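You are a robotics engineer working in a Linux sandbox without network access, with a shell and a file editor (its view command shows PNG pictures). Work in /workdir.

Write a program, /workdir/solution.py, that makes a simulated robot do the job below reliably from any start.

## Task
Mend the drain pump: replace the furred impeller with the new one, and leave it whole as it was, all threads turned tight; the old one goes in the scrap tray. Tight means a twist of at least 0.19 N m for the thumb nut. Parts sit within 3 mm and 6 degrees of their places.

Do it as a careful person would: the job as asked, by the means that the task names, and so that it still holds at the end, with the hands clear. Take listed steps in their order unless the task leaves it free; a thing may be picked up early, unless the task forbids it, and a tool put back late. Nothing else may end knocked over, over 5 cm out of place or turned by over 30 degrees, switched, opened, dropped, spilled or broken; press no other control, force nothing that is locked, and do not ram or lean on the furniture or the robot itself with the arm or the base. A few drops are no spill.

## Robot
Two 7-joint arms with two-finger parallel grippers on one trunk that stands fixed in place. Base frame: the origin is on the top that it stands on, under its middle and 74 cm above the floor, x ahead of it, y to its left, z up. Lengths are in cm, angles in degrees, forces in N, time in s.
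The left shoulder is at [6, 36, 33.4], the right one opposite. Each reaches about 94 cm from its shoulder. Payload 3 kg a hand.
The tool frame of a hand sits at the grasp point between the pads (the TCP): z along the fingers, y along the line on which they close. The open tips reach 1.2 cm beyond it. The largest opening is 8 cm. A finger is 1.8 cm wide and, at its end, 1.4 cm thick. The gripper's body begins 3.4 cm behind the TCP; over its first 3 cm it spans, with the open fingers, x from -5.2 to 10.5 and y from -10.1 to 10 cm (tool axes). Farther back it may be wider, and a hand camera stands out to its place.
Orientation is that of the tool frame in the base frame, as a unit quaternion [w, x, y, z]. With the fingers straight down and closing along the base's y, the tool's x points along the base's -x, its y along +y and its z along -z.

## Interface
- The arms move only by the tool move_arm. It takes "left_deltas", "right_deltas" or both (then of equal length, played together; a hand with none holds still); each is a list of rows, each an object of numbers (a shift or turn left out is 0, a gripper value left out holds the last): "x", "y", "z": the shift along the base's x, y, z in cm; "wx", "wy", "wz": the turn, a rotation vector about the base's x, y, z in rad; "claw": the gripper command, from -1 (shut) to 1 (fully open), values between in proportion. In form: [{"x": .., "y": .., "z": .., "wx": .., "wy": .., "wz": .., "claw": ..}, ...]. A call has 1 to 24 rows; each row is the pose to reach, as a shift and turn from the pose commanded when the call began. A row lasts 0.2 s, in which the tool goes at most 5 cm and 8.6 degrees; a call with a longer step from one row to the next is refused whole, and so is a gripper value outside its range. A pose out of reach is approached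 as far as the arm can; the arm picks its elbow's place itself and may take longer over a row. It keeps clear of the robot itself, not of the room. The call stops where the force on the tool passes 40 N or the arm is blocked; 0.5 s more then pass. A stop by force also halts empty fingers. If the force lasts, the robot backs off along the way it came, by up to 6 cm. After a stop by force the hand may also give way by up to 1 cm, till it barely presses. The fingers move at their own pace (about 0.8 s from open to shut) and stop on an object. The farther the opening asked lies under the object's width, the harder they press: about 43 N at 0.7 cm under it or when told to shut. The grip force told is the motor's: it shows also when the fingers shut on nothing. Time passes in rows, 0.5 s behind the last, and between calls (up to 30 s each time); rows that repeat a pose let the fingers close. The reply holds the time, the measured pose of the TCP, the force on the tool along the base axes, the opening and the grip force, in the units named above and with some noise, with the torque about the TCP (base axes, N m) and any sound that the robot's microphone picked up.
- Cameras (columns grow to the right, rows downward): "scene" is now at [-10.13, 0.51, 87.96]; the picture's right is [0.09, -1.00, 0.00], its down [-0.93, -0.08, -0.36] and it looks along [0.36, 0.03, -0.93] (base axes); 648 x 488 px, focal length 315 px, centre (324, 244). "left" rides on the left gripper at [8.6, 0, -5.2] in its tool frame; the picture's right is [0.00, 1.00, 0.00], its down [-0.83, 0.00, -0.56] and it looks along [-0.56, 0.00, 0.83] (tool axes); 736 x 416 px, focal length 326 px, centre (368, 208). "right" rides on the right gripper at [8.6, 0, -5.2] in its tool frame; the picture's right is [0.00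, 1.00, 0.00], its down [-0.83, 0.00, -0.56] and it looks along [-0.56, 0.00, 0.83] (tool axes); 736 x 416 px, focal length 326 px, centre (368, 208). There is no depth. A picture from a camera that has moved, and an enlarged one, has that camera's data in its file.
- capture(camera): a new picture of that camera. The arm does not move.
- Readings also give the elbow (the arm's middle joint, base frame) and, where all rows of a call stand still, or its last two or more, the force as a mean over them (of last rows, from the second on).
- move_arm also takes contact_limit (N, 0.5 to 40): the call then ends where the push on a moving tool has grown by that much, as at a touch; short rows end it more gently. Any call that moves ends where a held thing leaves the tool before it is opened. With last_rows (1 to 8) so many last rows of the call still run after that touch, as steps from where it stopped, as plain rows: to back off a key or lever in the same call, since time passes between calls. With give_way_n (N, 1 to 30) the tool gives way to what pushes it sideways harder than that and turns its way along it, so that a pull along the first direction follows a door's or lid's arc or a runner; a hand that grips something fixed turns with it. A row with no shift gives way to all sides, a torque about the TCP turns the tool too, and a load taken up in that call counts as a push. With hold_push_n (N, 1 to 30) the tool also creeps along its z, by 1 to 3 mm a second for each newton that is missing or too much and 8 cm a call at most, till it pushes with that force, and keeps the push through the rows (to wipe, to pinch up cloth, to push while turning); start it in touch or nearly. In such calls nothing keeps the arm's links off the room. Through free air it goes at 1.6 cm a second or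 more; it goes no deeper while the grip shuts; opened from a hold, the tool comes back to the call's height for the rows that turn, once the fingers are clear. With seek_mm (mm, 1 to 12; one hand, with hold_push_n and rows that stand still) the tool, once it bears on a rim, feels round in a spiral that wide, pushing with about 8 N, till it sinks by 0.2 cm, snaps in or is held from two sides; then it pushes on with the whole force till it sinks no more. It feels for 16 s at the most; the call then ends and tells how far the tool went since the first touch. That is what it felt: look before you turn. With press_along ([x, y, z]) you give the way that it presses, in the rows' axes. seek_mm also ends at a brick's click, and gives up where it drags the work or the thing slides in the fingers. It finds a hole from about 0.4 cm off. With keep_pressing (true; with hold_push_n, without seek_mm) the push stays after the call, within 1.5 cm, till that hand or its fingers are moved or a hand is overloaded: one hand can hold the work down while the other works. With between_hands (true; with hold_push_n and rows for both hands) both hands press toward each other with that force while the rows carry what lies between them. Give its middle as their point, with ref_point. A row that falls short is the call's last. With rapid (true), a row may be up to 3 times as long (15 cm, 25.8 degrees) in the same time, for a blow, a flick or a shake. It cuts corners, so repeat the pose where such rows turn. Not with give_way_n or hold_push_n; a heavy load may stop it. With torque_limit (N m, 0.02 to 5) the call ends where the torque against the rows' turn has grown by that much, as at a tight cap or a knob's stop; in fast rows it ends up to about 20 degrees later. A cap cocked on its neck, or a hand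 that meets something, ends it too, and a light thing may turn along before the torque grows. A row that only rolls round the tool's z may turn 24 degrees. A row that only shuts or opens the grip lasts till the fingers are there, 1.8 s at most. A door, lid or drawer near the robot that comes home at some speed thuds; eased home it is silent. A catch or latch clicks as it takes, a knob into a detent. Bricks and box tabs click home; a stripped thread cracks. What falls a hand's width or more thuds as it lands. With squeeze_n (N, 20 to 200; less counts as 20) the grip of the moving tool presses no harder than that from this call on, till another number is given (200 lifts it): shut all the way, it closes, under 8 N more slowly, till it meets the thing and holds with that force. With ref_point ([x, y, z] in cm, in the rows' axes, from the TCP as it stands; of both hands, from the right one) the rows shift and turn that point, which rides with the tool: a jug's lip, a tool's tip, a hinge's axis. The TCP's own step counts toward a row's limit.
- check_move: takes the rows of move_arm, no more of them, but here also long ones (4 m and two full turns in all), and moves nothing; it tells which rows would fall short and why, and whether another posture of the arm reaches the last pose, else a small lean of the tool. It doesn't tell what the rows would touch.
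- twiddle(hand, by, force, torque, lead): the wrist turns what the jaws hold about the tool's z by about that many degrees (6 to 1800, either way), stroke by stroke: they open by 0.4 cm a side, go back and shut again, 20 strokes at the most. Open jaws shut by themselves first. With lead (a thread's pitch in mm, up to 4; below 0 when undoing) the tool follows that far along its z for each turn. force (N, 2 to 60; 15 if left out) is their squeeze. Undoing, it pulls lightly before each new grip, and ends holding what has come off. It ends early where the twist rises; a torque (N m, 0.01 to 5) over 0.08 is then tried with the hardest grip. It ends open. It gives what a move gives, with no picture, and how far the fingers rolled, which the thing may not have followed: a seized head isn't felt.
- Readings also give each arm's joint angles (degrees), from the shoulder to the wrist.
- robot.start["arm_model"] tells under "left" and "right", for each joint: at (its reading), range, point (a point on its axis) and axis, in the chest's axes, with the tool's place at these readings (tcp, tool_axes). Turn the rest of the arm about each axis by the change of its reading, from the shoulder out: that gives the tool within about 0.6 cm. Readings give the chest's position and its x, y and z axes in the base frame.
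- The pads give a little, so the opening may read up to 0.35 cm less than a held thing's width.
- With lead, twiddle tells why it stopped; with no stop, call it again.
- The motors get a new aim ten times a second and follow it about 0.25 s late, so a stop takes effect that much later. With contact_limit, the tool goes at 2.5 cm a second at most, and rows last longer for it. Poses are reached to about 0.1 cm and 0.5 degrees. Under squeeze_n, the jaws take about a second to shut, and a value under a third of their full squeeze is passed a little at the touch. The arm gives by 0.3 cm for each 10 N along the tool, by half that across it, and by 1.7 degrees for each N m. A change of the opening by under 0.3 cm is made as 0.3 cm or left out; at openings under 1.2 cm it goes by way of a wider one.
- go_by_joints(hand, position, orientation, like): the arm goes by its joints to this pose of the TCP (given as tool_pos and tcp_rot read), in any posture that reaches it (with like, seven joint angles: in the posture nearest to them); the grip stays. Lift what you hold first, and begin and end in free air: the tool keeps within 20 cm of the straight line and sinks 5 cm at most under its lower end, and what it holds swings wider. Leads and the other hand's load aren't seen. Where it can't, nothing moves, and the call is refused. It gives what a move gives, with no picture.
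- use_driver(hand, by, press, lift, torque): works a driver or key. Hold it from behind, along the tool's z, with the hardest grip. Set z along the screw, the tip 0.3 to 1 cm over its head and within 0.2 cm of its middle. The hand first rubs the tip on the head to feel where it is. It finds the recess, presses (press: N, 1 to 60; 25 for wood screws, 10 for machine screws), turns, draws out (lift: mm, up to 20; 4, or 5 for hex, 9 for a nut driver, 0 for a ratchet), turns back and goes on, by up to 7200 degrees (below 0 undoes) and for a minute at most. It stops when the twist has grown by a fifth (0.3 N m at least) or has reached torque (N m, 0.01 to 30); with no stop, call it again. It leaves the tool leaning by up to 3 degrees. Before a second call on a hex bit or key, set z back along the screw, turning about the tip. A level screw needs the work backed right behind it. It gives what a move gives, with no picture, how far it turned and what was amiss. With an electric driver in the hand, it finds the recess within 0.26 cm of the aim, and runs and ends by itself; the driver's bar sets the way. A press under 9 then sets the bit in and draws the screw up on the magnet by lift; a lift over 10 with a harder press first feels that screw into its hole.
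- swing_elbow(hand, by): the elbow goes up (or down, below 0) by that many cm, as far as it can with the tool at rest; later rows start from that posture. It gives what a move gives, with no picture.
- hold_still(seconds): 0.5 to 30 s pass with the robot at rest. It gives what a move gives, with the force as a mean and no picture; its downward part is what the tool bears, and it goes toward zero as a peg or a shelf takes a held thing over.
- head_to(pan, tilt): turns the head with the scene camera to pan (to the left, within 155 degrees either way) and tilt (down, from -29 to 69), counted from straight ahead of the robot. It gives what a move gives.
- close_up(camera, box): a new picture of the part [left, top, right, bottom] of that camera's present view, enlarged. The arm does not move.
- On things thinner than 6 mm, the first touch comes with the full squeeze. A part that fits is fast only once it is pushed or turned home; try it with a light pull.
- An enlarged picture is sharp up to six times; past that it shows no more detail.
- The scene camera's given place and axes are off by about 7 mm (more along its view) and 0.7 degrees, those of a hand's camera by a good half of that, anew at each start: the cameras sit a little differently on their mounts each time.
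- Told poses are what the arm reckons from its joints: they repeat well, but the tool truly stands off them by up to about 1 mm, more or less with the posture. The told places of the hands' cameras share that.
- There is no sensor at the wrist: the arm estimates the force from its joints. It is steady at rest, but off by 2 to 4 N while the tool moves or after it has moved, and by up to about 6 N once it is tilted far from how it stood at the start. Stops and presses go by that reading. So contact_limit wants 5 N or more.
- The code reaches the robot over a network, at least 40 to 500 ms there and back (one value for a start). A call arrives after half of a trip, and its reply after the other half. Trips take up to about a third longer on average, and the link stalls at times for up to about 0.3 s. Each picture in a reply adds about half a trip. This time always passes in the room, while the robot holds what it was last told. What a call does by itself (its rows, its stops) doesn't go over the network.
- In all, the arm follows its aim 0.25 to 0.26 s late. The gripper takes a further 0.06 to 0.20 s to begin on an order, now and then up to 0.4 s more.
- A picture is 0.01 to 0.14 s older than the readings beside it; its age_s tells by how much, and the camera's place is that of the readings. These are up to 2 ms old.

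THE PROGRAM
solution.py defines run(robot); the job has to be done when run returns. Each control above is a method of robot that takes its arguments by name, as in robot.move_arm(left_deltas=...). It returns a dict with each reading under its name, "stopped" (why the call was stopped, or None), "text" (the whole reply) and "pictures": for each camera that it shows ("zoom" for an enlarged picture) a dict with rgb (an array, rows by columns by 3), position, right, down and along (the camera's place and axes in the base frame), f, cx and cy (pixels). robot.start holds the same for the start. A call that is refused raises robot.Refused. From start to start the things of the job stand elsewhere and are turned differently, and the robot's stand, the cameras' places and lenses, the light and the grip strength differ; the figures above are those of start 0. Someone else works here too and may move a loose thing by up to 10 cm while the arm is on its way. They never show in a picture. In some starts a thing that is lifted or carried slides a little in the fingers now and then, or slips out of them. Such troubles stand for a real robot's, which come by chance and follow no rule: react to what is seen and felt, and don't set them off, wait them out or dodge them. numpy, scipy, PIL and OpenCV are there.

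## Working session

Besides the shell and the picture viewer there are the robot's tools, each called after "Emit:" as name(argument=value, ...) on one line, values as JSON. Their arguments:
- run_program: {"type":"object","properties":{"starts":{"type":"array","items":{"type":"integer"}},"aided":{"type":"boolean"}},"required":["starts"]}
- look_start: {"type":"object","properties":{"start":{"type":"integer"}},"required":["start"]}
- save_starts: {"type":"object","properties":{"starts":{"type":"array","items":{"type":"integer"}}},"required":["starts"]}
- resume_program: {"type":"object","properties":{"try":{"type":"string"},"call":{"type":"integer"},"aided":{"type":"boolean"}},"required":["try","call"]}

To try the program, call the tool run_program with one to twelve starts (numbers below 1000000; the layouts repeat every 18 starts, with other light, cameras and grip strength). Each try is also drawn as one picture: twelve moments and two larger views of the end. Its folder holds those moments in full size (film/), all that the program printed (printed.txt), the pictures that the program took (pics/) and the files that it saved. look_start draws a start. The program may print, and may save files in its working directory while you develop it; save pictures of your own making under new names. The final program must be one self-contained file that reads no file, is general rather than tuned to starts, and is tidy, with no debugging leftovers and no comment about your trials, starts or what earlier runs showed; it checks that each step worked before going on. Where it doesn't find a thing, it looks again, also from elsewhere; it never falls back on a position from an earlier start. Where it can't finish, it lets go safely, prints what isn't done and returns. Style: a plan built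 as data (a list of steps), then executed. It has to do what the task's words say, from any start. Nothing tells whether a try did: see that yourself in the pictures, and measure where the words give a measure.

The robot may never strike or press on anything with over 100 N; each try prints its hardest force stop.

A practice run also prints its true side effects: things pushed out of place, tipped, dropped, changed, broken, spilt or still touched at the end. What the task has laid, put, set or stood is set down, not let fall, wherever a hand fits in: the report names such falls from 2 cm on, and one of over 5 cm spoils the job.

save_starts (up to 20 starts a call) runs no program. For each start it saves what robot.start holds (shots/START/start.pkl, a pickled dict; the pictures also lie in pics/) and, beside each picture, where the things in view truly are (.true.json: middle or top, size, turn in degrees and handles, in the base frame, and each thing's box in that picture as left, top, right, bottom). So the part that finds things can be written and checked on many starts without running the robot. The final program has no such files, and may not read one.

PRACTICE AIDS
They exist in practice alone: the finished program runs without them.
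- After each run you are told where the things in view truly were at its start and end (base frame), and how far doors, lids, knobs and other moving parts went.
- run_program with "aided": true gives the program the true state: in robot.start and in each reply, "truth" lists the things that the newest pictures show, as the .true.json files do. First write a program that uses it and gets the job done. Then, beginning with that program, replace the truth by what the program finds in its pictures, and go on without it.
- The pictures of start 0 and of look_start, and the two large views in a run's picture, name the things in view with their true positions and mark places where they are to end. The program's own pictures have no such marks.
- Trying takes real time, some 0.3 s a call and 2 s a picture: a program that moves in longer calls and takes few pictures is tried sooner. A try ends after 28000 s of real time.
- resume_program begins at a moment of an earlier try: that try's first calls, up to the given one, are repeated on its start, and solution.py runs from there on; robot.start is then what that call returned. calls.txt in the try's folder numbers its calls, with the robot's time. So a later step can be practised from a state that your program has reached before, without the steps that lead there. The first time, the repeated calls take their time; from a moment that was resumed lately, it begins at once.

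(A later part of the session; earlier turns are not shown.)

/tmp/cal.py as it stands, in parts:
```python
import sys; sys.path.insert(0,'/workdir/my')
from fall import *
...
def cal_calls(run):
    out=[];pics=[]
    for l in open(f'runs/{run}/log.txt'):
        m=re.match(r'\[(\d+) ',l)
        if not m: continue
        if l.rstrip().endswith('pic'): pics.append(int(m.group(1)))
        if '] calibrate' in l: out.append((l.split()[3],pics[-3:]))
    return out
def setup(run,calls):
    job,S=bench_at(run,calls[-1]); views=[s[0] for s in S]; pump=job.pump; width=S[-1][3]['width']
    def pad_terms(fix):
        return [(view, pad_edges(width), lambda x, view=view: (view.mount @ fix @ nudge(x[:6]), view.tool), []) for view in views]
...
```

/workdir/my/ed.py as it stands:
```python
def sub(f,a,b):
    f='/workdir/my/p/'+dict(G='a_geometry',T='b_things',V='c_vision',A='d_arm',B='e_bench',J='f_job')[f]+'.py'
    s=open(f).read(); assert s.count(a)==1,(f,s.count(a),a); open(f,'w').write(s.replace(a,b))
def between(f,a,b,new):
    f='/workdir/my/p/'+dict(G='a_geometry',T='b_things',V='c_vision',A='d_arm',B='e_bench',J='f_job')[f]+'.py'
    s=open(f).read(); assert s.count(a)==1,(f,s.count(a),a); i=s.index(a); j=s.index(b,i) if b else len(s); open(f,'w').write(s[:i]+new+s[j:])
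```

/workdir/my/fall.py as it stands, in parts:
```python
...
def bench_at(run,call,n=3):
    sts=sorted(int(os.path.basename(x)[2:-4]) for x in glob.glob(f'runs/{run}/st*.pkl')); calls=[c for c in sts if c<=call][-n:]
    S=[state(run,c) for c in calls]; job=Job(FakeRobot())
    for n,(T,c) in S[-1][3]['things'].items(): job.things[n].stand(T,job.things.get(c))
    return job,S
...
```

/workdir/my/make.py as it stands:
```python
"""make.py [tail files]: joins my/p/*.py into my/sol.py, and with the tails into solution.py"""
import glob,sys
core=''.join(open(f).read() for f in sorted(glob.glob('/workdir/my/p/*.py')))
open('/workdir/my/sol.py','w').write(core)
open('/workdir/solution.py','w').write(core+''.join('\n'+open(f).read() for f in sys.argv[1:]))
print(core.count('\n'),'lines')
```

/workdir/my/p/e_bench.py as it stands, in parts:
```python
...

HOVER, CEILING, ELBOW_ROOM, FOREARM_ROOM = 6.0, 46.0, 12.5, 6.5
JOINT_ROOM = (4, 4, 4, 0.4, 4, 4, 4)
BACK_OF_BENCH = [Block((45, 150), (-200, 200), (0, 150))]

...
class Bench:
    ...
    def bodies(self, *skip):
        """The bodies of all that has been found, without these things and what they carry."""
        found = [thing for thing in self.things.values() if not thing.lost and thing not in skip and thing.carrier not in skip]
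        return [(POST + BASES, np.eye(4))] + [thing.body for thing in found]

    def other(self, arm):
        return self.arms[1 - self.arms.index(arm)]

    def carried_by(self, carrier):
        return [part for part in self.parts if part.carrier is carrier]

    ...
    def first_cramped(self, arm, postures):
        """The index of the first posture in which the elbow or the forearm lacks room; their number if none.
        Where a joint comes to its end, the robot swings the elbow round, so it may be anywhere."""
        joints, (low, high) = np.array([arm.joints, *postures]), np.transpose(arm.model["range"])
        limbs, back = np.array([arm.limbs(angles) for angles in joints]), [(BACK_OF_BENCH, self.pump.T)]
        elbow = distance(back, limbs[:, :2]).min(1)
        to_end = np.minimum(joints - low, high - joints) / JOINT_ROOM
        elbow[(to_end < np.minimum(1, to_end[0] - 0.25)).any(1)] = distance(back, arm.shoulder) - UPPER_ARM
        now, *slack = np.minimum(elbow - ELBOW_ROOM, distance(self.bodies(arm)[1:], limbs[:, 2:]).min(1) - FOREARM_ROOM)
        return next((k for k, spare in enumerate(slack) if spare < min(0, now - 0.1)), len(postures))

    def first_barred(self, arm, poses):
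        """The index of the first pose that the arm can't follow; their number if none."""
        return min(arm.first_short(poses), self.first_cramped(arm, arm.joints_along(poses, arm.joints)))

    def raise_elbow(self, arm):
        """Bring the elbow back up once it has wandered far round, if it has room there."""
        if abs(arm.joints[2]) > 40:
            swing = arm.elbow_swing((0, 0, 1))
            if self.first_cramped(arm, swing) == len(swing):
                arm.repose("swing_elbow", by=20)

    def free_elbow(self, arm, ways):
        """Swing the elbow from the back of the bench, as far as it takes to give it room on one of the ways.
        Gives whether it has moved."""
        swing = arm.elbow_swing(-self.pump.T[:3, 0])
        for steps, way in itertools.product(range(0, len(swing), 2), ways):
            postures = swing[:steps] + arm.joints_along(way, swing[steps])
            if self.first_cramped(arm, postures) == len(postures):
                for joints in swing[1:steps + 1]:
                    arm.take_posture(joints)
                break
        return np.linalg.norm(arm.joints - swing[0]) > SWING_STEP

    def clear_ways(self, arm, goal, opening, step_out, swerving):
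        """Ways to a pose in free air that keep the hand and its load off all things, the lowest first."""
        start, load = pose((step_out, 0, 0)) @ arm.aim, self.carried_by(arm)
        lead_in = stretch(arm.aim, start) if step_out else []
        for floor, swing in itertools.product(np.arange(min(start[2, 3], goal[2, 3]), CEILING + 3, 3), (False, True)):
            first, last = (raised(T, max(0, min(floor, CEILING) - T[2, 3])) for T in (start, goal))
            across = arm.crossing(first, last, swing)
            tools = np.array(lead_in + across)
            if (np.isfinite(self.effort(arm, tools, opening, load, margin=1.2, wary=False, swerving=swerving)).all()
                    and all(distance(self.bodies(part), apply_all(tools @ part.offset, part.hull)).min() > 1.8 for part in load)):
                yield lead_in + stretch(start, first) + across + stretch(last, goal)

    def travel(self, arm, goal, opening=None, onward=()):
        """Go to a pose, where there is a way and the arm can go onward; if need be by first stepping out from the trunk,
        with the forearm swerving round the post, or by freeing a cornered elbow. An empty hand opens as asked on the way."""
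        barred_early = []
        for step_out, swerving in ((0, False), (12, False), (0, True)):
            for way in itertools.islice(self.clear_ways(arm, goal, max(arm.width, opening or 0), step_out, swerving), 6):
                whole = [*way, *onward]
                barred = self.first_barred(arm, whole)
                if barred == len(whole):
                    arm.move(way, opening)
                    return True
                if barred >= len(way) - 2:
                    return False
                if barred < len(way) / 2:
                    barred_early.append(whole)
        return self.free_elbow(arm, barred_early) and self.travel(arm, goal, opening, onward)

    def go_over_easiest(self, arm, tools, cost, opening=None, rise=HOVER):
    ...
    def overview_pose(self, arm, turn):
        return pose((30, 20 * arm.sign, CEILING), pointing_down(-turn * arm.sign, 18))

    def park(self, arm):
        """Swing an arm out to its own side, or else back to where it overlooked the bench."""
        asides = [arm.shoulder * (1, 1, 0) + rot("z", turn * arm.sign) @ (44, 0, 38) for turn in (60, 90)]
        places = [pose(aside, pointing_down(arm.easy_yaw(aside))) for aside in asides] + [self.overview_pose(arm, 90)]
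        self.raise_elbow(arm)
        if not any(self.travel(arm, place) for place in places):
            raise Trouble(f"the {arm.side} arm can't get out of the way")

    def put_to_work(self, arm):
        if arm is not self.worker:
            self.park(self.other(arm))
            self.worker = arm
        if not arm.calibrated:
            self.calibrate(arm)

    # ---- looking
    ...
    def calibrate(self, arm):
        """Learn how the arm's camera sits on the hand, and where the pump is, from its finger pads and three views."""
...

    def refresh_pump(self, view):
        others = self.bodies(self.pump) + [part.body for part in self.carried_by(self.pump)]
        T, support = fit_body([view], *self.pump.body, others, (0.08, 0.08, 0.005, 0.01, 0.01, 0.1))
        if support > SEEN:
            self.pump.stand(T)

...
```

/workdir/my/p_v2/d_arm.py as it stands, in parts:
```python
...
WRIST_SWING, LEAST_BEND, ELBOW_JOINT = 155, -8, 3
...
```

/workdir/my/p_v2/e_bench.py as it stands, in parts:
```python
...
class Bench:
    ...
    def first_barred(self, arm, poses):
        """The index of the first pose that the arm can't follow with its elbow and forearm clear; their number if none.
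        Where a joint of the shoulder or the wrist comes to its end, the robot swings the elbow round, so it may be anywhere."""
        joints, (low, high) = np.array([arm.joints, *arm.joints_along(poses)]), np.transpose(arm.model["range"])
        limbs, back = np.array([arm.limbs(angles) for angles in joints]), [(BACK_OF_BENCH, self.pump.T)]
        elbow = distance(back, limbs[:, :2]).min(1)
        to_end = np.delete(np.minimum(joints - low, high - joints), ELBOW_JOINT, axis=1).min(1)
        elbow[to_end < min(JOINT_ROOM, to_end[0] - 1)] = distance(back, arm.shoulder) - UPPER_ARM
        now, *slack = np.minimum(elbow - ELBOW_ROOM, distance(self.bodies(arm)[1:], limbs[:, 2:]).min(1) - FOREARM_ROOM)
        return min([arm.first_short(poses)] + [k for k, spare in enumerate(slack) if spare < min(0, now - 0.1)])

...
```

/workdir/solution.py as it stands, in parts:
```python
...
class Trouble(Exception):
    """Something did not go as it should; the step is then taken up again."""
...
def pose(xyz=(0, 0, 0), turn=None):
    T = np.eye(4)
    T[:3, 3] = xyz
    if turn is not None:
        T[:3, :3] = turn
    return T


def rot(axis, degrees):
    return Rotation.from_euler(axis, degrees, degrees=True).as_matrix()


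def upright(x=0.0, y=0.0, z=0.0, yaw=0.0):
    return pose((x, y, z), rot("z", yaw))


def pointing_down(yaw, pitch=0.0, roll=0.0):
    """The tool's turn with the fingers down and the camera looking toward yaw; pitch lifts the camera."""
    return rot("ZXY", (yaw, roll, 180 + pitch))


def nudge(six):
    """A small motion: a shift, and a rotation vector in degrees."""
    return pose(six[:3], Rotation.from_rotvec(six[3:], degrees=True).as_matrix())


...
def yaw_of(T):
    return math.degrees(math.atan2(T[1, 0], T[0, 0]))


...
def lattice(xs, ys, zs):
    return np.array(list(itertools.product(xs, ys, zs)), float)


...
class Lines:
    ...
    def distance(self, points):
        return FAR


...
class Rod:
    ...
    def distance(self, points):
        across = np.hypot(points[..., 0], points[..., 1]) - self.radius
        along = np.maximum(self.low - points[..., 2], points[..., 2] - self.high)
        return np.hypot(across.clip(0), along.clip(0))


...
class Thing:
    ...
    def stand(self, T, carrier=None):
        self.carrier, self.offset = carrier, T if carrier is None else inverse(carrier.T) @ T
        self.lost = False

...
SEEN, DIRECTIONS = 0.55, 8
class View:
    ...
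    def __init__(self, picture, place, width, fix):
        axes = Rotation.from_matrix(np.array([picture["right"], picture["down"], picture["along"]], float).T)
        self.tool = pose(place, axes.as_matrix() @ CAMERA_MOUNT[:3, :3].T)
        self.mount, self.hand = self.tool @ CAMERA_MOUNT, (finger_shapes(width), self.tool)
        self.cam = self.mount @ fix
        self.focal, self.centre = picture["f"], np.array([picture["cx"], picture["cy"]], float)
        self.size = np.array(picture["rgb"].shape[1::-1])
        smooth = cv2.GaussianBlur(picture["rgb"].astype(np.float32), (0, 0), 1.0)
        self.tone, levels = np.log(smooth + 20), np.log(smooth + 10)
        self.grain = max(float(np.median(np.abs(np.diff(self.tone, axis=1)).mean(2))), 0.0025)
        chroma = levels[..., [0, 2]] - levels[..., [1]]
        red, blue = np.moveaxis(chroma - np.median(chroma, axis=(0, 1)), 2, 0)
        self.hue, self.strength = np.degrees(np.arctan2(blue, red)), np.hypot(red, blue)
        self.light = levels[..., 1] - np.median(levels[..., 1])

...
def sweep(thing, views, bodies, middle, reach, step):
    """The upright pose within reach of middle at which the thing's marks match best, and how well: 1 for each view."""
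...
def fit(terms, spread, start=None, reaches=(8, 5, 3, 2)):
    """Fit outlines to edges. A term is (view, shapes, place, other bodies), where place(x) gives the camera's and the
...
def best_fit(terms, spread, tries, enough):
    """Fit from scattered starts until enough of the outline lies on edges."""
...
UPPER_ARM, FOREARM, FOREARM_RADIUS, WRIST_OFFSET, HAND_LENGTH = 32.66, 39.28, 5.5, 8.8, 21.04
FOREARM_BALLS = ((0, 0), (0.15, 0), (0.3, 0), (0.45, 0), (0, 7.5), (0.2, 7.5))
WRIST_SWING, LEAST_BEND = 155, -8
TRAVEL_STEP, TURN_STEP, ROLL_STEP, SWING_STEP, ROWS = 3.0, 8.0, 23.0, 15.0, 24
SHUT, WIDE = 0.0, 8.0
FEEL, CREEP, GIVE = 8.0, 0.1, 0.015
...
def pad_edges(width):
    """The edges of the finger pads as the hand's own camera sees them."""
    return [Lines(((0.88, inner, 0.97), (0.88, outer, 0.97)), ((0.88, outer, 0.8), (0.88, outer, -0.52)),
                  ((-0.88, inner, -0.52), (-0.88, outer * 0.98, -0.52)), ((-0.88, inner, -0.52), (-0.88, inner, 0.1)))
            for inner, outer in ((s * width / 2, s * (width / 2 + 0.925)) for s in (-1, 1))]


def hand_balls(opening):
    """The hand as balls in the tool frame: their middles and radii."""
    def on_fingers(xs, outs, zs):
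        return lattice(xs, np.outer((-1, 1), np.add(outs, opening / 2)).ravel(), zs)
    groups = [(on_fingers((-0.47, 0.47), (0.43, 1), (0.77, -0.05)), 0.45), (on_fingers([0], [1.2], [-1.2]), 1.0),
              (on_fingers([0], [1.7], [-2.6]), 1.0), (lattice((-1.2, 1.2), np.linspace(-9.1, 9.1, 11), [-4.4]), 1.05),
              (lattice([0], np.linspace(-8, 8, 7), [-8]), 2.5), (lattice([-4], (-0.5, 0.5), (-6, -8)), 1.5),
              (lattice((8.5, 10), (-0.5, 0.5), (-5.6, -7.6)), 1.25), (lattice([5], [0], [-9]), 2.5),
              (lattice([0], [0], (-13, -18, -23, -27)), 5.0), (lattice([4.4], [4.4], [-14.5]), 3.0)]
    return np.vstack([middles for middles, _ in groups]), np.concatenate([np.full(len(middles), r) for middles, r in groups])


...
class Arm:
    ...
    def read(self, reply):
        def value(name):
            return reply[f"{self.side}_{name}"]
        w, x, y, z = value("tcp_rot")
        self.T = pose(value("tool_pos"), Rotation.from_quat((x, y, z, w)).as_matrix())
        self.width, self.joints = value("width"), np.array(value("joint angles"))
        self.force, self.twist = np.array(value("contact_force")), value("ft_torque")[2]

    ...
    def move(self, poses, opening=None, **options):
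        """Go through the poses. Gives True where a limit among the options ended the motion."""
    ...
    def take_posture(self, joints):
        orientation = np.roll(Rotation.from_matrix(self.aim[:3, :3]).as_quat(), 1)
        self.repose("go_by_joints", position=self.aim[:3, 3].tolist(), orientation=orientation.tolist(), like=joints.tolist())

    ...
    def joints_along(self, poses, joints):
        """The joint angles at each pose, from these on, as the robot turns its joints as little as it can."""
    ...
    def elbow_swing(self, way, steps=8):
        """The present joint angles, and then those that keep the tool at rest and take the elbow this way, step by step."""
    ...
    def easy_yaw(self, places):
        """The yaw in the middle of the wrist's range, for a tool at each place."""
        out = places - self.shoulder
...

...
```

```bash
cd /workdir && cat > /tmp/e1.py <<'E'
import sys; sys.path.insert(0,'/workdir/my')
from ed import *
sub('A',"WRIST_SWING, LEAST_BEND = 155, -8\n","WRIST_SWING, LEAST_BEND = 155, -8\nSHOULDER_JOINT, ELBOW_JOINT = 0, 3\n")
sub('A','''def hand_balls(opening):''','''def pad_term(view, fix):
    """The term that fits the finger pads, for a camera that sits on its mount about as fix says."""
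    return view, pad_edges(view.width), lambda x: (view.mount @ fix @ nudge(x[:6]), view.tool), []


def camera_fixes(view):
    """The ways in which the camera may sit on its mount, by the finger pads in its picture; the likeliest first."""
    starts = lattice(*np.outer((0.25, 0.25, 0.4), range(-3, 4)))
    fits = [fit([pad_term(view, np.eye(4))], (0.3, 0.3, 0.5, 0.01, 0.01, 0.01), np.r_[start, 0, 0, 0]) for start in starts]
    fits.sort(key=lambda found: -found[1])
    shifts = []
    for x, support in fits:
        if support > fits[0][1] - 0.15 and all(np.linalg.norm(x[:3] - shift) > 0.2 for shift in shifts):
            shifts.append(x[:3])
    return [pose(shift) for shift in shifts[:5]]


def hand_balls(opening):''')
sub('V',"        self.cam = self.mount @ fix\n","        self.cam, self.width = self.mount @ fix, width\n")
sub('B','''HOVER, CEILING, ELBOW_ROOM, FOREARM_ROOM = 6.0, 46.0, 12.5, 6.5
JOINT_ROOM = (4, 4, 4, 0.4, 4, 4, 4)
''','''HOVER, CEILING, ELBOW_ROOM, FOREARM_ROOM = 6.0, 46.0, 12.5, 6.5
JOINT_ROOM, MOST_FOLD, SHOULDER_ASIDE = 4.0, 173.6, 58
''')
sub('B','''Where a joint comes to its end, the robot swings''','''Where a joint of the shoulder or the wrist comes to its end, the robot swings''')
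sub('B','''        to_end = np.minimum(joints - low, high - joints) / JOINT_ROOM
        elbow[(to_end < np.minimum(1, to_end[0] - 0.25)).any(1)] = distance(back, arm.shoulder) - UPPER_ARM
''','''        to_end = np.delete(np.minimum(joints - low, high - joints), ELBOW_JOINT, axis=1).min(1)
        elbow[to_end < min(JOINT_ROOM, to_end[0] - 1)] = distance(back, arm.shoulder) - UPPER_ARM
''')
between('B','''    def free_elbow(self, arm, ways):''','''    def clear_ways''','''    def free_elbow(self, arm, ways):
        """Swing the elbow from the back of the bench till, on one of the ways, it has room and needn't fold right up.
        Gives that way, or None."""
        swing = arm.elbow_swing(-self.pump.T[:3, 0])
        for steps, way in itertools.product(range(0, len(swing), 2), ways):
            postures = swing[:steps] + arm.joints_along(way, swing[steps])
            folds = np.array(postures)[steps:, ELBOW_JOINT]
            if folds.max() < MOST_FOLD and self.first_cramped(arm, postures) == len(postures):
                for joints in swing[1:steps + 1]:
                    arm.take_posture(joints)
                return way
        return None

''')
sub('B','''        return self.free_elbow(arm, barred_early) and self.travel(arm, goal, opening, onward)
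''','''        whole = self.free_elbow(arm, barred_early)
        if whole is None or self.first_barred(arm, whole) < len(whole):
            return False
        arm.move(whole[:len(whole) - len(onward)], opening)
        return True
''')
between('B','''    def park(self, arm):''','''    def put_to_work''','''    def park(self, arm):
        """Swing an arm out to its own side; or else take it back to where it overlooked the bench,
        and turn its shoulder so that the other arm can pass."""
        asides = [arm.shoulder * (1, 1, 0) + rot("z", turn * arm.sign) @ (44, 0, 38) for turn in (60, 90)]
        self.raise_elbow(arm)
        if any(self.travel(arm, pose(aside, pointing_down(arm.easy_yaw(aside)))) for aside in asides):
            return
        if not self.travel(arm, self.overview_pose(arm, 90)):
            raise Trouble(f"the {arm.side} arm can't get out of the way")
        swing = arm.elbow_swing((0, arm.sign, 0))
        for joints in swing[1:self.first_cramped(arm, swing)]:
            if arm.joints[SHOULDER_JOINT] < SHOULDER_ASIDE:
                arm.take_posture(joints)

''')
between('B','''        def pad_terms(fix):''','''    def refresh_pump''','''        def terms(fix, T):
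            pieces = [(pump.shapes, np.eye(4))] + [(part.shapes, part.offset) for part in self.carried_by(pump)]
            return [pad_term(view, fix) for view in views] + [
                (view, shapes,
                 lambda x, view=view, offset=offset: (view.mount @ fix @ nudge(x[:6]), T @ upright(*x[6:]) @ offset),
                 [(other, T @ place) for other, place in pieces if other is not shapes] + self.bodies(pump))
                for view in views for shapes, offset in pieces]

        fixes, guesses = camera_fixes(views[0]), [upright(*pump.T[:2, 3], 0, yaw_of(pump.T))]
        for view in views:
            view.cam = view.mount @ fixes[0]
        if not any(other.calibrated for other in self.arms):
            rough, _ = sweep(pump, views, self.bodies(pump), guesses[0][:3, 3], 3, 0.5)
            guesses = [rough, rough @ upright(yaw=180)]
        spread = (0.15, 0.1, 0.15, 0.5, 0.5, 0.5, 0.3, 0.3, 0.05, 1.5)
        fits = [(*best_fit(terms(fix, T), spread, 6, 0.85), fix, T) for fix in fixes for T in guesses]
        x, support, fix, T = max(fits, key=lambda found: found[1])
        if support < SEEN:
            raise Trouble(f"the {arm.side} camera's pictures don't match the pump")
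        arm.fix, arm.calibrated = fix @ nudge(x[:6]), True
        pump.stand(T @ upright(*x[6:]))

''')
E
python3 /tmp/e1.py && python3 my/make.py my/t_log.py && awk 'length>130' solution.py | head -3 | cut -c1-80; sed -n '/def calibrate/,/def refresh/p' my/p/e_bench.py
cat > /tmp/cal5.py <<'E'
exec(open('/tmp/cal.py').read().split("def setup")[0])
for run in sys.argv[1:]:
  olds=[l for l in open(f'runs/{run}/log.txt') if '] calibrate' in l]
  for k,(side,calls) in enumerate(cal_calls(run)):
    job,S=bench_at(run,calls[-1]); arm=[a for a in job.arms if a.side==side][0]; vs=[s[0] for s in S]; t=time.time()
    job.view_of=lambda *a:vs.pop(0); job.other(arm).calibrated=k>0
    import sol; sups=[]; bf=sol.best_fit
    def spy(*a): r=bf(*a); sups.append(round(float(r[1]),2)); return r
    sol.best_fit=spy; job.calibrate(arm); sol.best_fit=bf
    old=np.array(re.findall(r'\[([^\]]*)\]',olds[k])[1].split(),float)
    print(run,side,job.pump.T[:3,3].round(2),round(yaw_of(job.pump.T),1),'dfix',(arm.fix[:3,3]-old).round(2),sups,round(time.time()-t),flush=True)
E
head -8 my/off.py; python3 /tmp/cal5.py $(cd runs; ls -d 056_* 053_* )
```

```text
1821 lines
                h='left' if 'left_deltas' in k else 'right'; rows=k[h+'_deltas']
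                extra=[l for l in o['text'].split('\n') if not l.startswith(('le
                _log('  mv',h[0],len(rows),opt or '',o[h+'_tool_pos'],'F',o.get(
    def calibrate(self, arm):
        """Learn how the arm's camera sits on the hand, and where the pump is, from its finger pads and three views."""
        pump, easy = self.pump, arm.easy_yaw(self.pump.T[:3, 3])
        middle = apply(pump.T, (0, 0, 8))
        views = [self.view_of(arm, middle, away, easy + turn) for away, turn in ((30, 0), (21, -75), (21, 75))]
        views = [view for view in views if view]
        if len(views) < 2:
            raise Trouble(f"the {arm.side} hand can't look at the pump")

        def terms(fix, T):
            pieces = [(pump.shapes, np.eye(4))] + [(part.shapes, part.offset) for part in self.carried_by(pump)]
            return [pad_term(view, fix) for view in views] + [
                (view, shapes,
                 lambda x, view=view, offset=offset: (view.mount @ fix @ nudge(x[:6]), T @ upright(*x[6:]) @ offset),
                 [(other, T @ place) for other, place in pieces if other is not shapes] + self.bodies(pump))
                for view in views for shapes, offset in pieces]

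        fixes, guesses = camera_fixes(views[0]), [upright(*pump.T[:2, 3], 0, yaw_of(pump.T))]
        for view in views:
            view.cam = view.mount @ fixes[0]
        if not any(other.calibrated for other in self.arms):
            rough, _ = sweep(pump, views, self.bodies(pump), guesses[0][:3, 3], 3, 0.5)
            guesses = [rough, rough @ upright(yaw=180)]
        spread = (0.15, 0.1, 0.15, 0.5, 0.5, 0.5, 0.3, 0.3, 0.05, 1.5)
        fits = [(*best_fit(terms(fix, T), spread, 6, 0.85), fix, T) for fix in fixes for T in guesses]
        x, support, fix, T = max(fits, key=lambda found: found[1])
        if support < SEEN:
            raise Trouble(f"the {arm.side} camera's pictures don't match the pump")
        arm.fix, arm.calibrated = fix @ nudge(x[:6]), True
        pump.stand(T @ upright(*x[6:]))

    def refresh_pump(self, view):
import sys,json,glob,time,pickle,re
sys.path.insert(0,'/workdir/my')
from sol import *
from PIL import Image
np.set_printoptions(precision=2,suppress=True,linewidth=200)
def pic(path):
    d=json.load(open(path[:-4]+'.json')); d['rgb']=np.array(Image.open(path).convert('RGB')); return d
def pk(n): return pickle.load(open('/workdir/runs/'+n+'.pkl','rb'))['pic']
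053_start192 right [25.98  1.99 -0.02] -0.0 dfix [0. 0. 0.] [0.88, 0.76, 0.88, 0.53] 12
053_start193 right [25.97  2.   -0.03] 0.1 dfix [ 0. -0.  0.] [0.78, 0.66] 9
053_start194 right [30.99  6.97  0.02] -0.0 dfix [-0. -0. -0.] [0.84, 0.71] 10
053_start195 right [26.02  2.04  0.01] 0.1 dfix [-0.  0.  0.] [0.88, 0.74] 6
053_start196 right [30.98  6.99 -0.03] 0.2 dfix [ 0. -0. -0.] [0.81, 0.68] 9
053_start197 right [30.97  2.   -0.02] 0.1 dfix [ 0. -0.  0.] [0.88, 0.76] 6
053_start200 left [ 38.13 -22.56  -0.08] 45.2 dfix [-0.  0.  0.] [0.8, 0.71] 9
053_start203 left [12.67 -2.84 -0.01] -45.2 dfix [-0. -0. -0.] [0.88, 0.75] 6
053_start203 right [12.69 -2.81 -0.03] -44.8 dfix [ 0. -0.  0.] [0.91] 2
053_start204 left [20.95 -2.97 -0.02] -0.1 dfix [-0. -0. -0.] [0.8, 0.68] 9
053_start204 right [21.06 -3.04 -0.11] -0.1 dfix [ 0. -0.  0.] [0.78] 2
053_start205 right [30.99 17.   -0.03] -0.3 dfix [0. 0. 0.] [0.9, 0.76] 6
053_start221 left [12.73 -2.81 -0.03] -45.0 dfix [0. 0. 0.] [0.87, 0.76] 6
053_start221 right [12.74 -2.76  0.03] -44.7 dfix [-0.  0.  0.] [0.89] 2
053_start239 left [12.72 -2.84  0.01] -45.1 dfix [ 0. -0.  0.] [0.89, 0.76] 6
053_start239 right [12.67 -2.8  -0.03] -44.7 dfix [ 0.  0. -0.] [0.88, 0.88] 2
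056_start218 left [ 38.21 -22.63  -0.01] 45.1 dfix [-0. -0. -0.] [0.85, 0.77] 6
056_start219 right [26.03  6.95 -0.08] -0.1 dfix [-0. -0.  0.] [0.91, 0.78] 6
056_start221 left [12.7  -2.81 -0.03] -44.9 dfix [-0.  0.  0.] [0.89, 0.76] 6
056_start221 right [12.74 -2.75  0.04] -44.7 dfix [-0. -0.  0.] [0.9] 2
056_start222 left [20.98 -3.   -0.  ] -0.0 dfix [-0. -0. -0.] [0.87, 0.76, 0.87, 0.57] 10
056_start222 right [21.1  -3.09  0.02] 0.3 dfix [ 0.51 -0.23 -0.36] [0.8, 0.79, 0.7] 4
056_start236 left [ 38.16 -22.6   -0.02] 45.1 dfix [ 0. -0.  0.] [0.87, 0.77] 6
056_start239 left [12.77 -2.82  0.02] -45.0 dfix [ 0. -0.  0.] [0.89, 0.77] 6
056_start239 right [12.66 -2.81 -0.  ] -44.7 dfix [ 0.  0. -0.] [0.88, 0.88] 2
056_start257 left [12.75 -2.82 -0.02] -45.2 dfix [-0.  0.  0.] [0.88, 0.73] 6
056_start257 right [12.65 -2.92  0.05] -44.9 dfix [-0. -0.  0.] [0.85] 2
056_start275 left [12.73 -2.8  -0.01] -45.0 dfix [ 0. -0.  0.] [0.9, 0.76] 6
056_start275 right [12.74 -2.77  0.02] -44.9 dfix [0.01 0.   0.  ] [0.89, 0.89, 0.89] 4
056_start293 left [12.64 -2.84 -0.02] -45.2 dfix [-0. -0.  0.] [0.9, 0.77] 6
056_start293 right [12.69 -2.85  0.01] -44.8 dfix [0. 0. 0.] [0.91] 2
056_start311 left [12.69 -2.72 -0.08] -44.8 dfix [ 0. -0.  0.] [0.88, 0.76] 6
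056_start311 right [12.73 -2.83  0.01] -44.8 dfix [0. 0. 0.] [0.89] 2
056_start329 left [12.71 -2.81 -0.01] -45.2 dfix [-0. -0.  0.] [0.87, 0.73] 6
056_start329 right [12.72 -2.73  0.04] -45.0 dfix [ 0. -0.  0.] [0.83] 5
056_start347 left [12.72 -2.8  -0.04] -44.8 dfix [-0.  0. -0.] [0.87, 0.74] 6
056_start347 right [12.73 -2.86 -0.06] -45.0 dfix [-0.  0.  0.] [0.87] 2
```

```bash
cd /workdir
python3 my/make.py my/t_log.py
```

```text
1821 lines
```

Emit:
run_program(starts=[221,239,293,311,329,347,365,383,222,240,254,258])

```text
start 221: the program ran to its end; ended at 1161 s after 649 calls; force stops 0; side effects: none; picture: runs/057_start221/film.png
truly, at the start (base frame, cm): new impeller middle [4.7, -9.8, 1.3], turned -49.0 degrees; pump housing middle [11.6, -1.7, 9.9], turned -135.0 degrees; clamp plate middle [12.7, -2.8, 11.6], turned -135.0 degrees; thumb nut middle [16.0, 0.4, 11.8], turned -135.0 degrees; thumb nut middle [9.5, -6.1, 11.8], turned -135.0 degrees; scrap tray top [31.9, 11.3, 0.4], turned 77.0 degrees; drain pump leaflet middle [39.5, -18.1, 13.3], turned -150.0 degrees; scrap tray middle [31.9, 11.3, 1.5], turned 77.0 degrees
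truly, at the end (base frame, cm): pump housing middle [11.6, -1.7, 9.9], turned -135.0 degrees; clamp plate middle [12.7, -2.9, 11.6], turned -135.0 degrees; thumb nut middle [16.0, 0.4, 11.8], turned 165.0 degrees; thumb nut middle [9.5, -6.1, 11.8], turned -103.0 degrees; furred impeller middle [32.1, 11.1, 1.7], turned -169.0 degrees; scrap tray top [31.9, 11.3, 0.4], turned 77.0 degrees; drain pump leaflet middle [39.5, -18.1, 13.3], turned -150.0 degrees
seat pump housing: the pump housing catches on the way down
The pump is mended.

start 239: the program ran to its end; ended at 1130 s after 638 calls; force stops 0; side effects: none; picture: runs/057_start239/film.png
truly, at the start (base frame, cm): pump housing middle [11.6, -1.7, 9.9], turned -135.0 degrees; clamp plate middle [12.7, -2.8, 11.6], turned -135.0 degrees; thumb nut middle [16.0, 0.4, 11.8], turned -135.0 degrees; thumb nut middle [9.5, -6.1, 11.8], turned -135.0 degrees; scrap tray top [31.9, 11.3, 0.4], turned 77.0 degrees; drain pump leaflet middle [39.5, -18.1, 13.3], turned -150.0 degrees
truly, at the end (base frame, cm): pump housing middle [11.6, -1.7, 9.9], turned -135.0 degrees; clamp plate middle [12.7, -2.9, 11.6], turned -134.0 degrees; thumb nut middle [16.0, 0.4, 11.8], turned 160.0 degrees; thumb nut middle [9.5, -6.1, 11.8], turned -79.0 degrees; furred impeller middle [32.1, 11.3, 1.7], turned -169.0 degrees; scrap tray top [31.9, 11.3, 0.4], turned 77.0 degrees; drain pump leaflet middle [39.5, -18.1, 13.3], turned -150.0 degrees
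take off pump housing: the right arm was stopped: stopped in row 4 (right hand): the held thing left the tool; the commanded pose is now the measured one
The pump is mended.

start 293: the program ran to its end; ended at 965 s after 585 calls; force stops 0; side effects: none; picture: runs/057_start293/film.png
truly, at the start (base frame, cm): new impeller middle [4.7, -9.8, 1.3], turned -49.0 degrees; pump housing middle [11.6, -1.7, 9.9], turned -135.0 degrees; clamp plate middle [12.7, -2.8, 11.6], turned -135.0 degrees; thumb nut middle [16.0, 0.4, 11.8], turned -135.0 degrees; thumb nut middle [9.5, -6.1, 11.8], turned -135.0 degrees; scrap tray top [31.9, 11.3, 0.4], turned 77.0 degrees; drain pump leaflet middle [39.5, -18.1, 13.3], turned -150.0 degrees
truly, at the end (base frame, cm): new impeller middle [12.7, -2.9, 9.0], turned 165.0 degrees; pump housing middle [11.6, -1.7, 9.9], turned -135.0 degrees; clamp plate middle [12.7, -3.0, 11.6], turned -135.0 degrees; thumb nut middle [16.0, 0.4, 11.8], turned 160.0 degrees; thumb nut middle [9.5, -6.1, 11.8], turned -90.0 degrees; furred impeller middle [32.2, 11.0, 1.7], turned -165.0 degrees; scrap tray top [31.9, 11.3, 0.4], turned 77.0 degrees; drain pump leaflet middle [39.5, -18.1, 13.3], turned -150.0 degrees
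The pump is mended.

start 311: the program ran to its end; ended at 1043 s after 598 calls; force stops 0; side effects: none; picture: runs/057_start311/film.png
truly, at the start (base frame, cm): pump housing middle [11.6, -1.7, 9.9], turned -135.0 degrees; clamp plate middle [12.7, -2.8, 11.6], turned -135.0 degrees; thumb nut middle [16.0, 0.4, 11.8], turned -135.0 degrees; thumb nut middle [9.5, -6.1, 11.8], turned -135.0 degrees; scrap tray top [31.9, 11.3, 0.4], turned 77.0 degrees; drain pump leaflet middle [39.5, -18.1, 13.3], turned -150.0 degrees; scrap tray middle [31.9, 11.3, 1.5], turned 77.0 degrees
truly, at the end (base frame, cm): pump housing middle [11.6, -1.7, 9.9], turned -135.0 degrees; clamp plate middle [12.7, -2.9, 11.6], turned -135.0 degrees; thumb nut middle [16.0, 0.4, 11.8], turned 163.0 degrees; thumb nut middle [9.5, -6.1, 11.8], turned -92.0 degrees; furred impeller middle [32.2, 10.9, 1.7], turned -163.0 degrees; scrap tray top [31.9, 11.3, 0.4], turned 77.0 degrees; drain pump leaflet middle [39.5, -18.1, 13.3], turned -150.0 degrees
The pump is mended.

start 329: the program ran to its end; ended at 1026 s after 638 calls; force stops 1, the hardest at 40 N; side effects: none; picture: runs/057_start329/film.png
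truly, at the start (base frame, cm): new impeller middle [4.7, -9.8, 1.3], turned -49.0 degrees; pump housing middle [11.6, -1.7, 9.9], turned -135.0 degrees; clamp plate middle [12.7, -2.8, 11.6], turned -135.0 degrees; thumb nut middle [16.0, 0.4, 11.8], turned -135.0 degrees; thumb nut middle [9.5, -6.1, 11.8], turned -135.0 degrees; scrap tray top [31.9, 11.3, 0.4], turned 77.0 degrees; drain pump leaflet middle [39.5, -18.1, 13.3], turned -150.0 degrees; scrap tray middle [31.9, 11.3, 1.5], turned 77.0 degrees
truly, at the end (base frame, cm): pump housing middle [11.6, -1.7, 9.9], turned -135.0 degrees; clamp plate middle [12.7, -2.9, 11.6], turned -134.0 degrees; thumb nut middle [16.0, 0.4, 11.8], turned 160.0 degrees; thumb nut middle [9.5, -6.1, 11.8], turned -169.0 degrees; furred impeller middle [32.3, 11.0, 1.7], turned -162.0 degrees; scrap tray top [31.9, 11.3, 0.4], turned 77.0 degrees; drain pump leaflet middle [39.5, -18.1, 13.3], turned -150.0 degrees
screw on right nut: the right arm was stopped: stopped in row 12 (right hand): the force on the tool passed its limit at 40 N (the readings are from after the stop); the commanded pose is now the measured one
The pump is mended.

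start 347: the program ran to its end; ended at 1501 s after 830 calls; force stops 1, the hardest at 43 N; side effects: none; picture: runs/057_start347/film.png
truly, at the start (base frame, cm): new impeller middle [4.7, -9.8, 1.3], turned -49.0 degrees; pump housing middle [11.6, -1.7, 9.9], turned -135.0 degrees; clamp plate middle [12.7, -2.8, 11.6], turned -135.0 degrees; thumb nut middle [16.0, 0.4, 11.8], turned -135.0 degrees; thumb nut middle [9.5, -6.1, 11.8], turned -135.0 degrees; scrap tray top [31.9, 11.3, 0.4], turned 77.0 degrees; drain pump leaflet middle [39.5, -18.1, 13.3], turned -150.0 degrees
truly, at the end (base frame, cm): new impeller middle [12.7, -2.8, 9.0], turned -135.0 degrees; pump housing middle [11.6, -1.7, 9.9], turned -135.0 degrees; clamp plate middle [12.7, -2.9, 11.6], turned -134.0 degrees; thumb nut middle [16.0, 0.4, 11.8], turned 169.0 degrees; thumb nut middle [9.5, -6.1, 11.8], turned -106.0 degrees; furred impeller middle [31.8, 10.6, 1.7], turned 164.0 degrees; scrap tray top [31.9, 11.3, 0.4], turned 77.0 degrees; drain pump leaflet middle [39.5, -18.1, 13.3], turned -150.0 degrees
unscrew left nut: the left arm was stopped: stopped in row 3 (left hand): the held thing left the tool; the commanded pose is now the measured one
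unscrew left nut: the left arm was stopped: stopped in row 1 (left hand): the held thing left the tool; the commanded pose is now the measured one
seat pump housing: the left arm was stopped: stopped in row 16 (left hand): the force on the tool passed its limit at 43 N (the readings are from after the stop); the commanded pose is now the measured one
screw on right nut: the right arm was stopped: stopped in row 5 (right hand): the held thing left the tool; the commanded pose is now the measured one
The pump is mended.

start 365: the program ran to its end; ended at 1233 s after 690 calls; force stops 0; side effects: none; picture: runs/057_start365/film.png
truly, at the start (base frame, cm): new impeller middle [4.7, -9.8, 1.3], turned -49.0 degrees; pump housing middle [11.6, -1.7, 9.9], turned -135.0 degrees; clamp plate middle [12.7, -2.8, 11.6], turned -135.0 degrees; thumb nut middle [16.0, 0.4, 11.8], turned -135.0 degrees; thumb nut middle [9.5, -6.1, 11.8], turned -135.0 degrees; scrap tray top [31.9, 11.3, 0.4], turned 77.0 degrees; drain pump leaflet middle [39.5, -18.1, 13.3], turned -150.0 degrees
truly, at the end (base frame, cm): pump housing middle [11.6, -1.7, 9.9], turned -135.0 degrees; clamp plate middle [12.7, -2.8, 11.6], turned -134.0 degrees; thumb nut middle [16.0, 0.4, 11.8], turned 169.0 degrees; thumb nut middle [9.5, -6.1, 11.8], turned -99.0 degrees; furred impeller middle [32.3, 11.1, 1.7], turned -166.0 degrees; scrap tray top [31.9, 11.3, 0.4], turned 77.0 degrees; drain pump leaflet middle [39.5, -18.1, 13.3], turned -150.0 degrees
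screw on right nut: the right arm was stopped: stopped in row 4 (right hand): the held thing left the tool; the commanded pose is now the measured one
The pump is mended.

start 383: the program ran to its end; ended at 1060 s after 649 calls; force stops 0; side effects: none; picture: runs/057_start383/film.png
truly, at the start (base frame, cm): pump housing middle [11.6, -1.7, 9.9], turned -135.0 degrees; clamp plate middle [12.7, -2.8, 11.6], turned -135.0 degrees; thumb nut middle [16.0, 0.4, 11.8], turned -135.0 degrees; thumb nut middle [9.5, -6.1, 11.8], turned -135.0 degrees; scrap tray top [31.9, 11.3, 0.4], turned 77.0 degrees; drain pump leaflet middle [39.5, -18.1, 13.3], turned -150.0 degrees; scrap tray middle [31.9, 11.3, 1.5], turned 77.0 degrees
truly, at the end (base frame, cm): pump housing middle [11.6, -1.7, 9.9], turned -135.0 degrees; clamp plate middle [12.7, -2.8, 11.6], turned -135.0 degrees; thumb nut middle [16.0, 0.4, 11.8], turned 147.0 degrees; thumb nut middle [9.5, -6.1, 11.8], turned 88.0 degrees; furred impeller middle [32.0, 11.0, 1.7], turned -166.0 degrees; scrap tray top [31.9, 11.3, 0.4], turned 77.0 degrees; drain pump leaflet middle [39.5, -18.1, 13.3], turned -150.0 degrees
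The pump is mended.

start 222: the program ran to its end; ended at 1109 s after 672 calls; force stops 0; side effects: none; picture: runs/057_start222/film.png
truly, at the start (base frame, cm): new impeller middle [19.6, 28.1, 1.3], turned -154.0 degrees; pump housing middle [19.4, -3.0, 9.9], turned -90.0 degrees; clamp plate middle [21.0, -3.0, 11.6], turned -90.0 degrees; thumb nut middle [21.0, 1.6, 11.8], turned -90.0 degrees; thumb nut middle [21.0, -7.6, 11.8], turned -90.0 degrees; scrap tray top [34.7, 18.6, 0.4], turned 46.0 degrees; drain pump leaflet middle [51.2, -16.0, 13.3], turned -79.0 degrees; scrap tray middle [34.7, 18.6, 1.5], turned 46.0 degrees
truly, at the end (base frame, cm): pump housing middle [19.4, -3.0, 9.9], turned -90.0 degrees; clamp plate middle [21.1, -3.1, 11.6], turned -90.0 degrees; thumb nut middle [21.0, 1.6, 11.8], turned -144.0 degrees; thumb nut middle [21.0, -7.6, 11.8], turned -173.0 degrees; furred impeller middle [35.2, 18.1, 1.7], turned 11.0 degrees; scrap tray top [34.7, 18.6, 0.4], turned 46.0 degrees
The pump is mended.

start 240: the program ran to its end; ended at 1057 s after 660 calls; force stops 0; side effects: none; picture: runs/057_start240/film.png
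truly, at the start (base frame, cm): pump housing middle [19.4, -3.0, 9.9], turned -90.0 degrees; clamp plate middle [21.0, -3.0, 11.6], turned -90.0 degrees; thumb nut middle [21.0, 1.6, 11.8], turned -90.0 degrees; thumb nut middle [21.0, -7.6, 11.8], turned -90.0 degrees; scrap tray top [34.7, 18.6, 0.4], turned 46.0 degrees; drain pump leaflet middle [51.2, -16.0, 13.3], turned -79.0 degrees; scrap tray middle [34.7, 18.6, 1.5], turned 46.0 degrees
truly, at the end (base frame, cm): pump housing middle [19.3, -3.0, 9.9], turned -91.0 degrees; clamp plate middle [21.0, -3.1, 11.6], turned -91.0 degrees; thumb nut middle [21.0, 1.6, 11.8], turned -145.0 degrees; thumb nut middle [21.0, -7.6, 11.8], turned -165.0 degrees; furred impeller middle [35.0, 18.2, 1.7], turned 15.0 degrees; scrap tray top [34.7, 18.6, 0.4], turned 46.0 degrees
seat clamp plate: the left arm was stopped: stopped in row 4 (left hand): the held thing left the tool; the commanded pose is now the measured one
The pump is mended.

start 254: the program ran to its end; ended at 1309 s after 664 calls; force stops 0; side effects: none; picture: runs/057_start254/film.png
truly, at the start (base frame, cm): new impeller middle [23.9, -19.5, 1.3], turned 52.0 degrees; pump housing middle [37.0, -23.8, 9.9], turned -45.0 degrees; clamp plate middle [38.2, -22.6, 11.6], turned -45.0 degrees; thumb nut middle [34.9, -19.4, 11.8], turned -45.0 degrees; thumb nut middle [41.4, -25.9, 11.8], turned -45.0 degrees; scrap tray top [12.5, -7.4, 0.4], turned -42.0 degrees; drain pump leaflet middle [67.6, -7.8, 13.3], turned -35.0 degrees
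truly, at the end (base frame, cm): pump housing middle [37.1, -23.7, 9.9], turned -46.0 degrees; clamp plate middle [38.3, -22.6, 11.6], turned -45.0 degrees; thumb nut middle [34.9, -19.4, 11.8], turned 12.0 degrees; thumb nut middle [41.4, -25.9, 11.8], turned -135.0 degrees; furred impeller middle [15.1, -8.9, 1.7], turned -101.0 degrees; scrap tray top [12.5, -7.4, 0.4], turned -42.0 degrees
seat pump housing: the left arm was stopped: stopped in row 4 (left hand): the held thing left the tool; the commanded pose is now the measured one
screw on left nut: the left arm was stopped: stopped in row 1 (left hand): the held thing left the tool; the commanded pose is now the measured one
The pump is mended.

start 258: the program ran to its end; ended at 964 s after 652 calls; force stops 0; side effects: none; picture: runs/057_start258/film.png
truly, at the start (base frame, cm): new impeller middle [19.6, 28.1, 1.3], turned -154.0 degrees; pump housing middle [19.4, -3.0, 9.9], turned -90.0 degrees; clamp plate middle [21.0, -3.0, 11.6], turned -90.0 degrees; thumb nut middle [21.0, 1.6, 11.8], turned -90.0 degrees; thumb nut middle [21.0, -7.6, 11.8], turned -90.0 degrees; scrap tray top [34.7, 18.6, 0.4], turned 46.0 degrees; drain pump leaflet middle [51.2, -16.0, 13.3], turned -79.0 degrees; scrap tray middle [34.7, 18.6, 1.5], turned 46.0 degrees; pump spares box middle [54.0, -53.0, 6.0], turned -99.0 degrees
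truly, at the end (base frame, cm): pump housing middle [19.4, -3.0, 9.9], turned -90.0 degrees; clamp plate middle [21.0, -3.1, 11.6], turned -91.0 degrees; thumb nut middle [21.0, 1.6, 11.8], turned -141.0 degrees; thumb nut middle [21.0, -7.6, 11.8], turned -175.0 degrees; furred impeller middle [35.2, 18.2, 1.7], turned 18.0 degrees; scrap tray top [34.7, 18.6, 0.4], turned 46.0 degrees
The pump is mended.
```

```bash
cd /workdir && rm -rf my/p_v3 && cp -r my/p my/p_v3; for r in 329 347; do grep -B12 -A6 "TROUBLE.*force on the tool passed" runs/057_start$r/log.txt | grep -v best_fit | cut -c1-200; echo; done
```

```text
[500 845s]   mv r 1 {'squeeze_n': 200} [24.66, -5.68, 1.56] F [-0.41, -0.13, -0.19] Tz -0.12 w 2.36 g 37.3 j [74, 20, -6, -124] e 60  
[501 846s]   mv r 5 {'contact_limit': 10} [24.7, -5.66, 4.08] F [0.2, 0.2, -0.9] Tz -0.1 w 2.36 g 37.2 j [82, 14, -15, -118] e 62  
[502 847s]   mv r 3  [24.68, -5.67, 7.61] F [-1.0, -0.2, -1.5] Tz -0.26 w 2.36 g 37.1 j [93, 6, -31, -103] e 64  
[504 850s]   mv r 8  [9.52, -6.05, 18.71] F [-0.4, 0.6, 0.2] Tz -0.15 w 2.36 g 37.0 j [100, -31, -20, -55] e 64  
[505 850s]   pic
[505 850s] check_hold right nut askew=False (0.02 0.02 1.55 y61.1 l179.7) cpu0.1
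[505 850s] refresh_pump (12.77 -2.77 0.03 y-45.2 l0.0) cpu0.0
[505 850s] bring_over right nut pump ('(9.51 -6.02 11.13 y-90.2 l0.0)', array([151.,   0.,  -0.])) cpu0.2
[506 852s]   mv r 8 {'contact_limit': 6} [9.44, -6.02, 15.35] F [-0.7, 0.2, -0.3] Tz -0.02 w 2.36 g 36.8 j [100, -23, -21, -56] e 66  
[507 855s]   mv r 14 {'contact_limit': 6} [9.48, -6.06, 13.49] F [-0.6, 2.2, -0.3] Tz -0.17 w 2.36 g 36.5 j [100, -18, -22, -56] e 66 row 12 (right hand): the force on the tool passed its limit at 40 
[507 855s] !!!! TROUBLE the right arm was stopped: stopped in row 12 (right hand): the force on the tool passed its limit at 40 N (the readings are from after the stop); the commanded pose is now the 
[508 858s]   mv r 13 {'contact_limit': 15} [9.52, -6.01, 19.41] F [-0.5, -1.3, -0.6] Tz -0.15 w 2.36 g 36.9 j [99, -32, -20, -56] e 64  
[508 858s] ==== screw_on right nut
[516 861s]   mv r 11  [9.47, -5.99, 18.64] F [0.5, 0.3, -0.8] Tz -0.06 w 2.36 g 36.5 j [98, -30, -19, -56] e 65  
[517 861s]   pic
[517 861s] check_hold right nut askew=False (0.01 0.02 1.57 y60.8 l178.8) cpu0.0

[609 1112s]   mv l 1 {'squeeze_n': 200} [36.7, 27.28, 5.06] F [0.12, -1.34, 2.2] Tz 0.18 w 2.51 g 43.9 j [-7, 9, 14, -53] e 63  
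[610 1114s]   mv l 5 {'contact_limit': 15} [36.72, 27.29, 7.61] F [-0.3, -0.2, 1.3] Tz 0.0 w 2.51 g 44.2 j [-17, 1, 32, -71] e 65  
[611 1115s]   mv l 3  [36.71, 27.3, 11.07] F [0.5, -0.1, -0.1] Tz -0.12 w 2.51 g 44.3 j [-17, -10, 39, -88] e 66  
[613 1120s]   mv l 17  [12.66, -2.84, 18.04] F [-1.0, 0.9, 0.4] Tz 0.13 w 2.51 g 44.1 j [17, -24, 68, 10] e 63  
[614 1120s]   pic
[614 1120s] check_hold pump housing askew=False (-0.02 -0.01 5.07 y-180.0 l179.5) cpu0.0
[614 1120s] refresh_pump (12.66 -2.82 -0.05 y-44.8 l0.0) cpu0.1
[614 1120s] bring_over pump housing pump ('(12.66 -2.82 6.95 y-44.8 l0.0)', array([-45.,  -0.,   0.])) cpu0.2
[615 1123s]   mv l 8 {'contact_limit': 6} [12.61, -2.74, 14.77] F [0.3, 0.0, 0.1] Tz 0.24 w 2.51 g 43.8 j [16, -12, 68, 19] e 65  
[616 1127s]   mv l 17 {'contact_limit': 6} [12.7, -2.86, 12.05] F [0.4, 0.3, 1.0] Tz 0.12 w 2.51 g 44.0 j [-1, -1, 81, 35] e 65 row 16 (left hand): the force on the tool passed its limit at 43 N (the 
[616 1127s] !!!! TROUBLE the left arm was stopped: stopped in row 16 (left hand): the force on the tool passed its limit at 43 N (the readings are from after the stop); the commanded pose is now the m
[617 1130s]   mv l 12 {'contact_limit': 15} [12.64, -2.87, 18.05] F [-0.1, -1.3, 0.4] Tz 0.02 w 2.51 g 44.4 j [22, -21, 63, 14] e 64  
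[617 1130s] ==== seat pump housing
[618 1132s]   POSTURE swing_elbow left 0 [12.66, -2.88, 18.09] [51.6, -12.2, 30.4, 156.5, 10.5, 34.3, 28.3] [2.89, 33.2, 65.81] None stops so far: 1, the hardest at 43 N
[620 1133s]   mv l 3  [12.64, -2.78, 17.99] F [-0.1, -0.9, 0.7] Tz -0.04 w 2.51 g 44.4 j [52, -12, 30, 28] e 66  
[621 1133s]   pic
```

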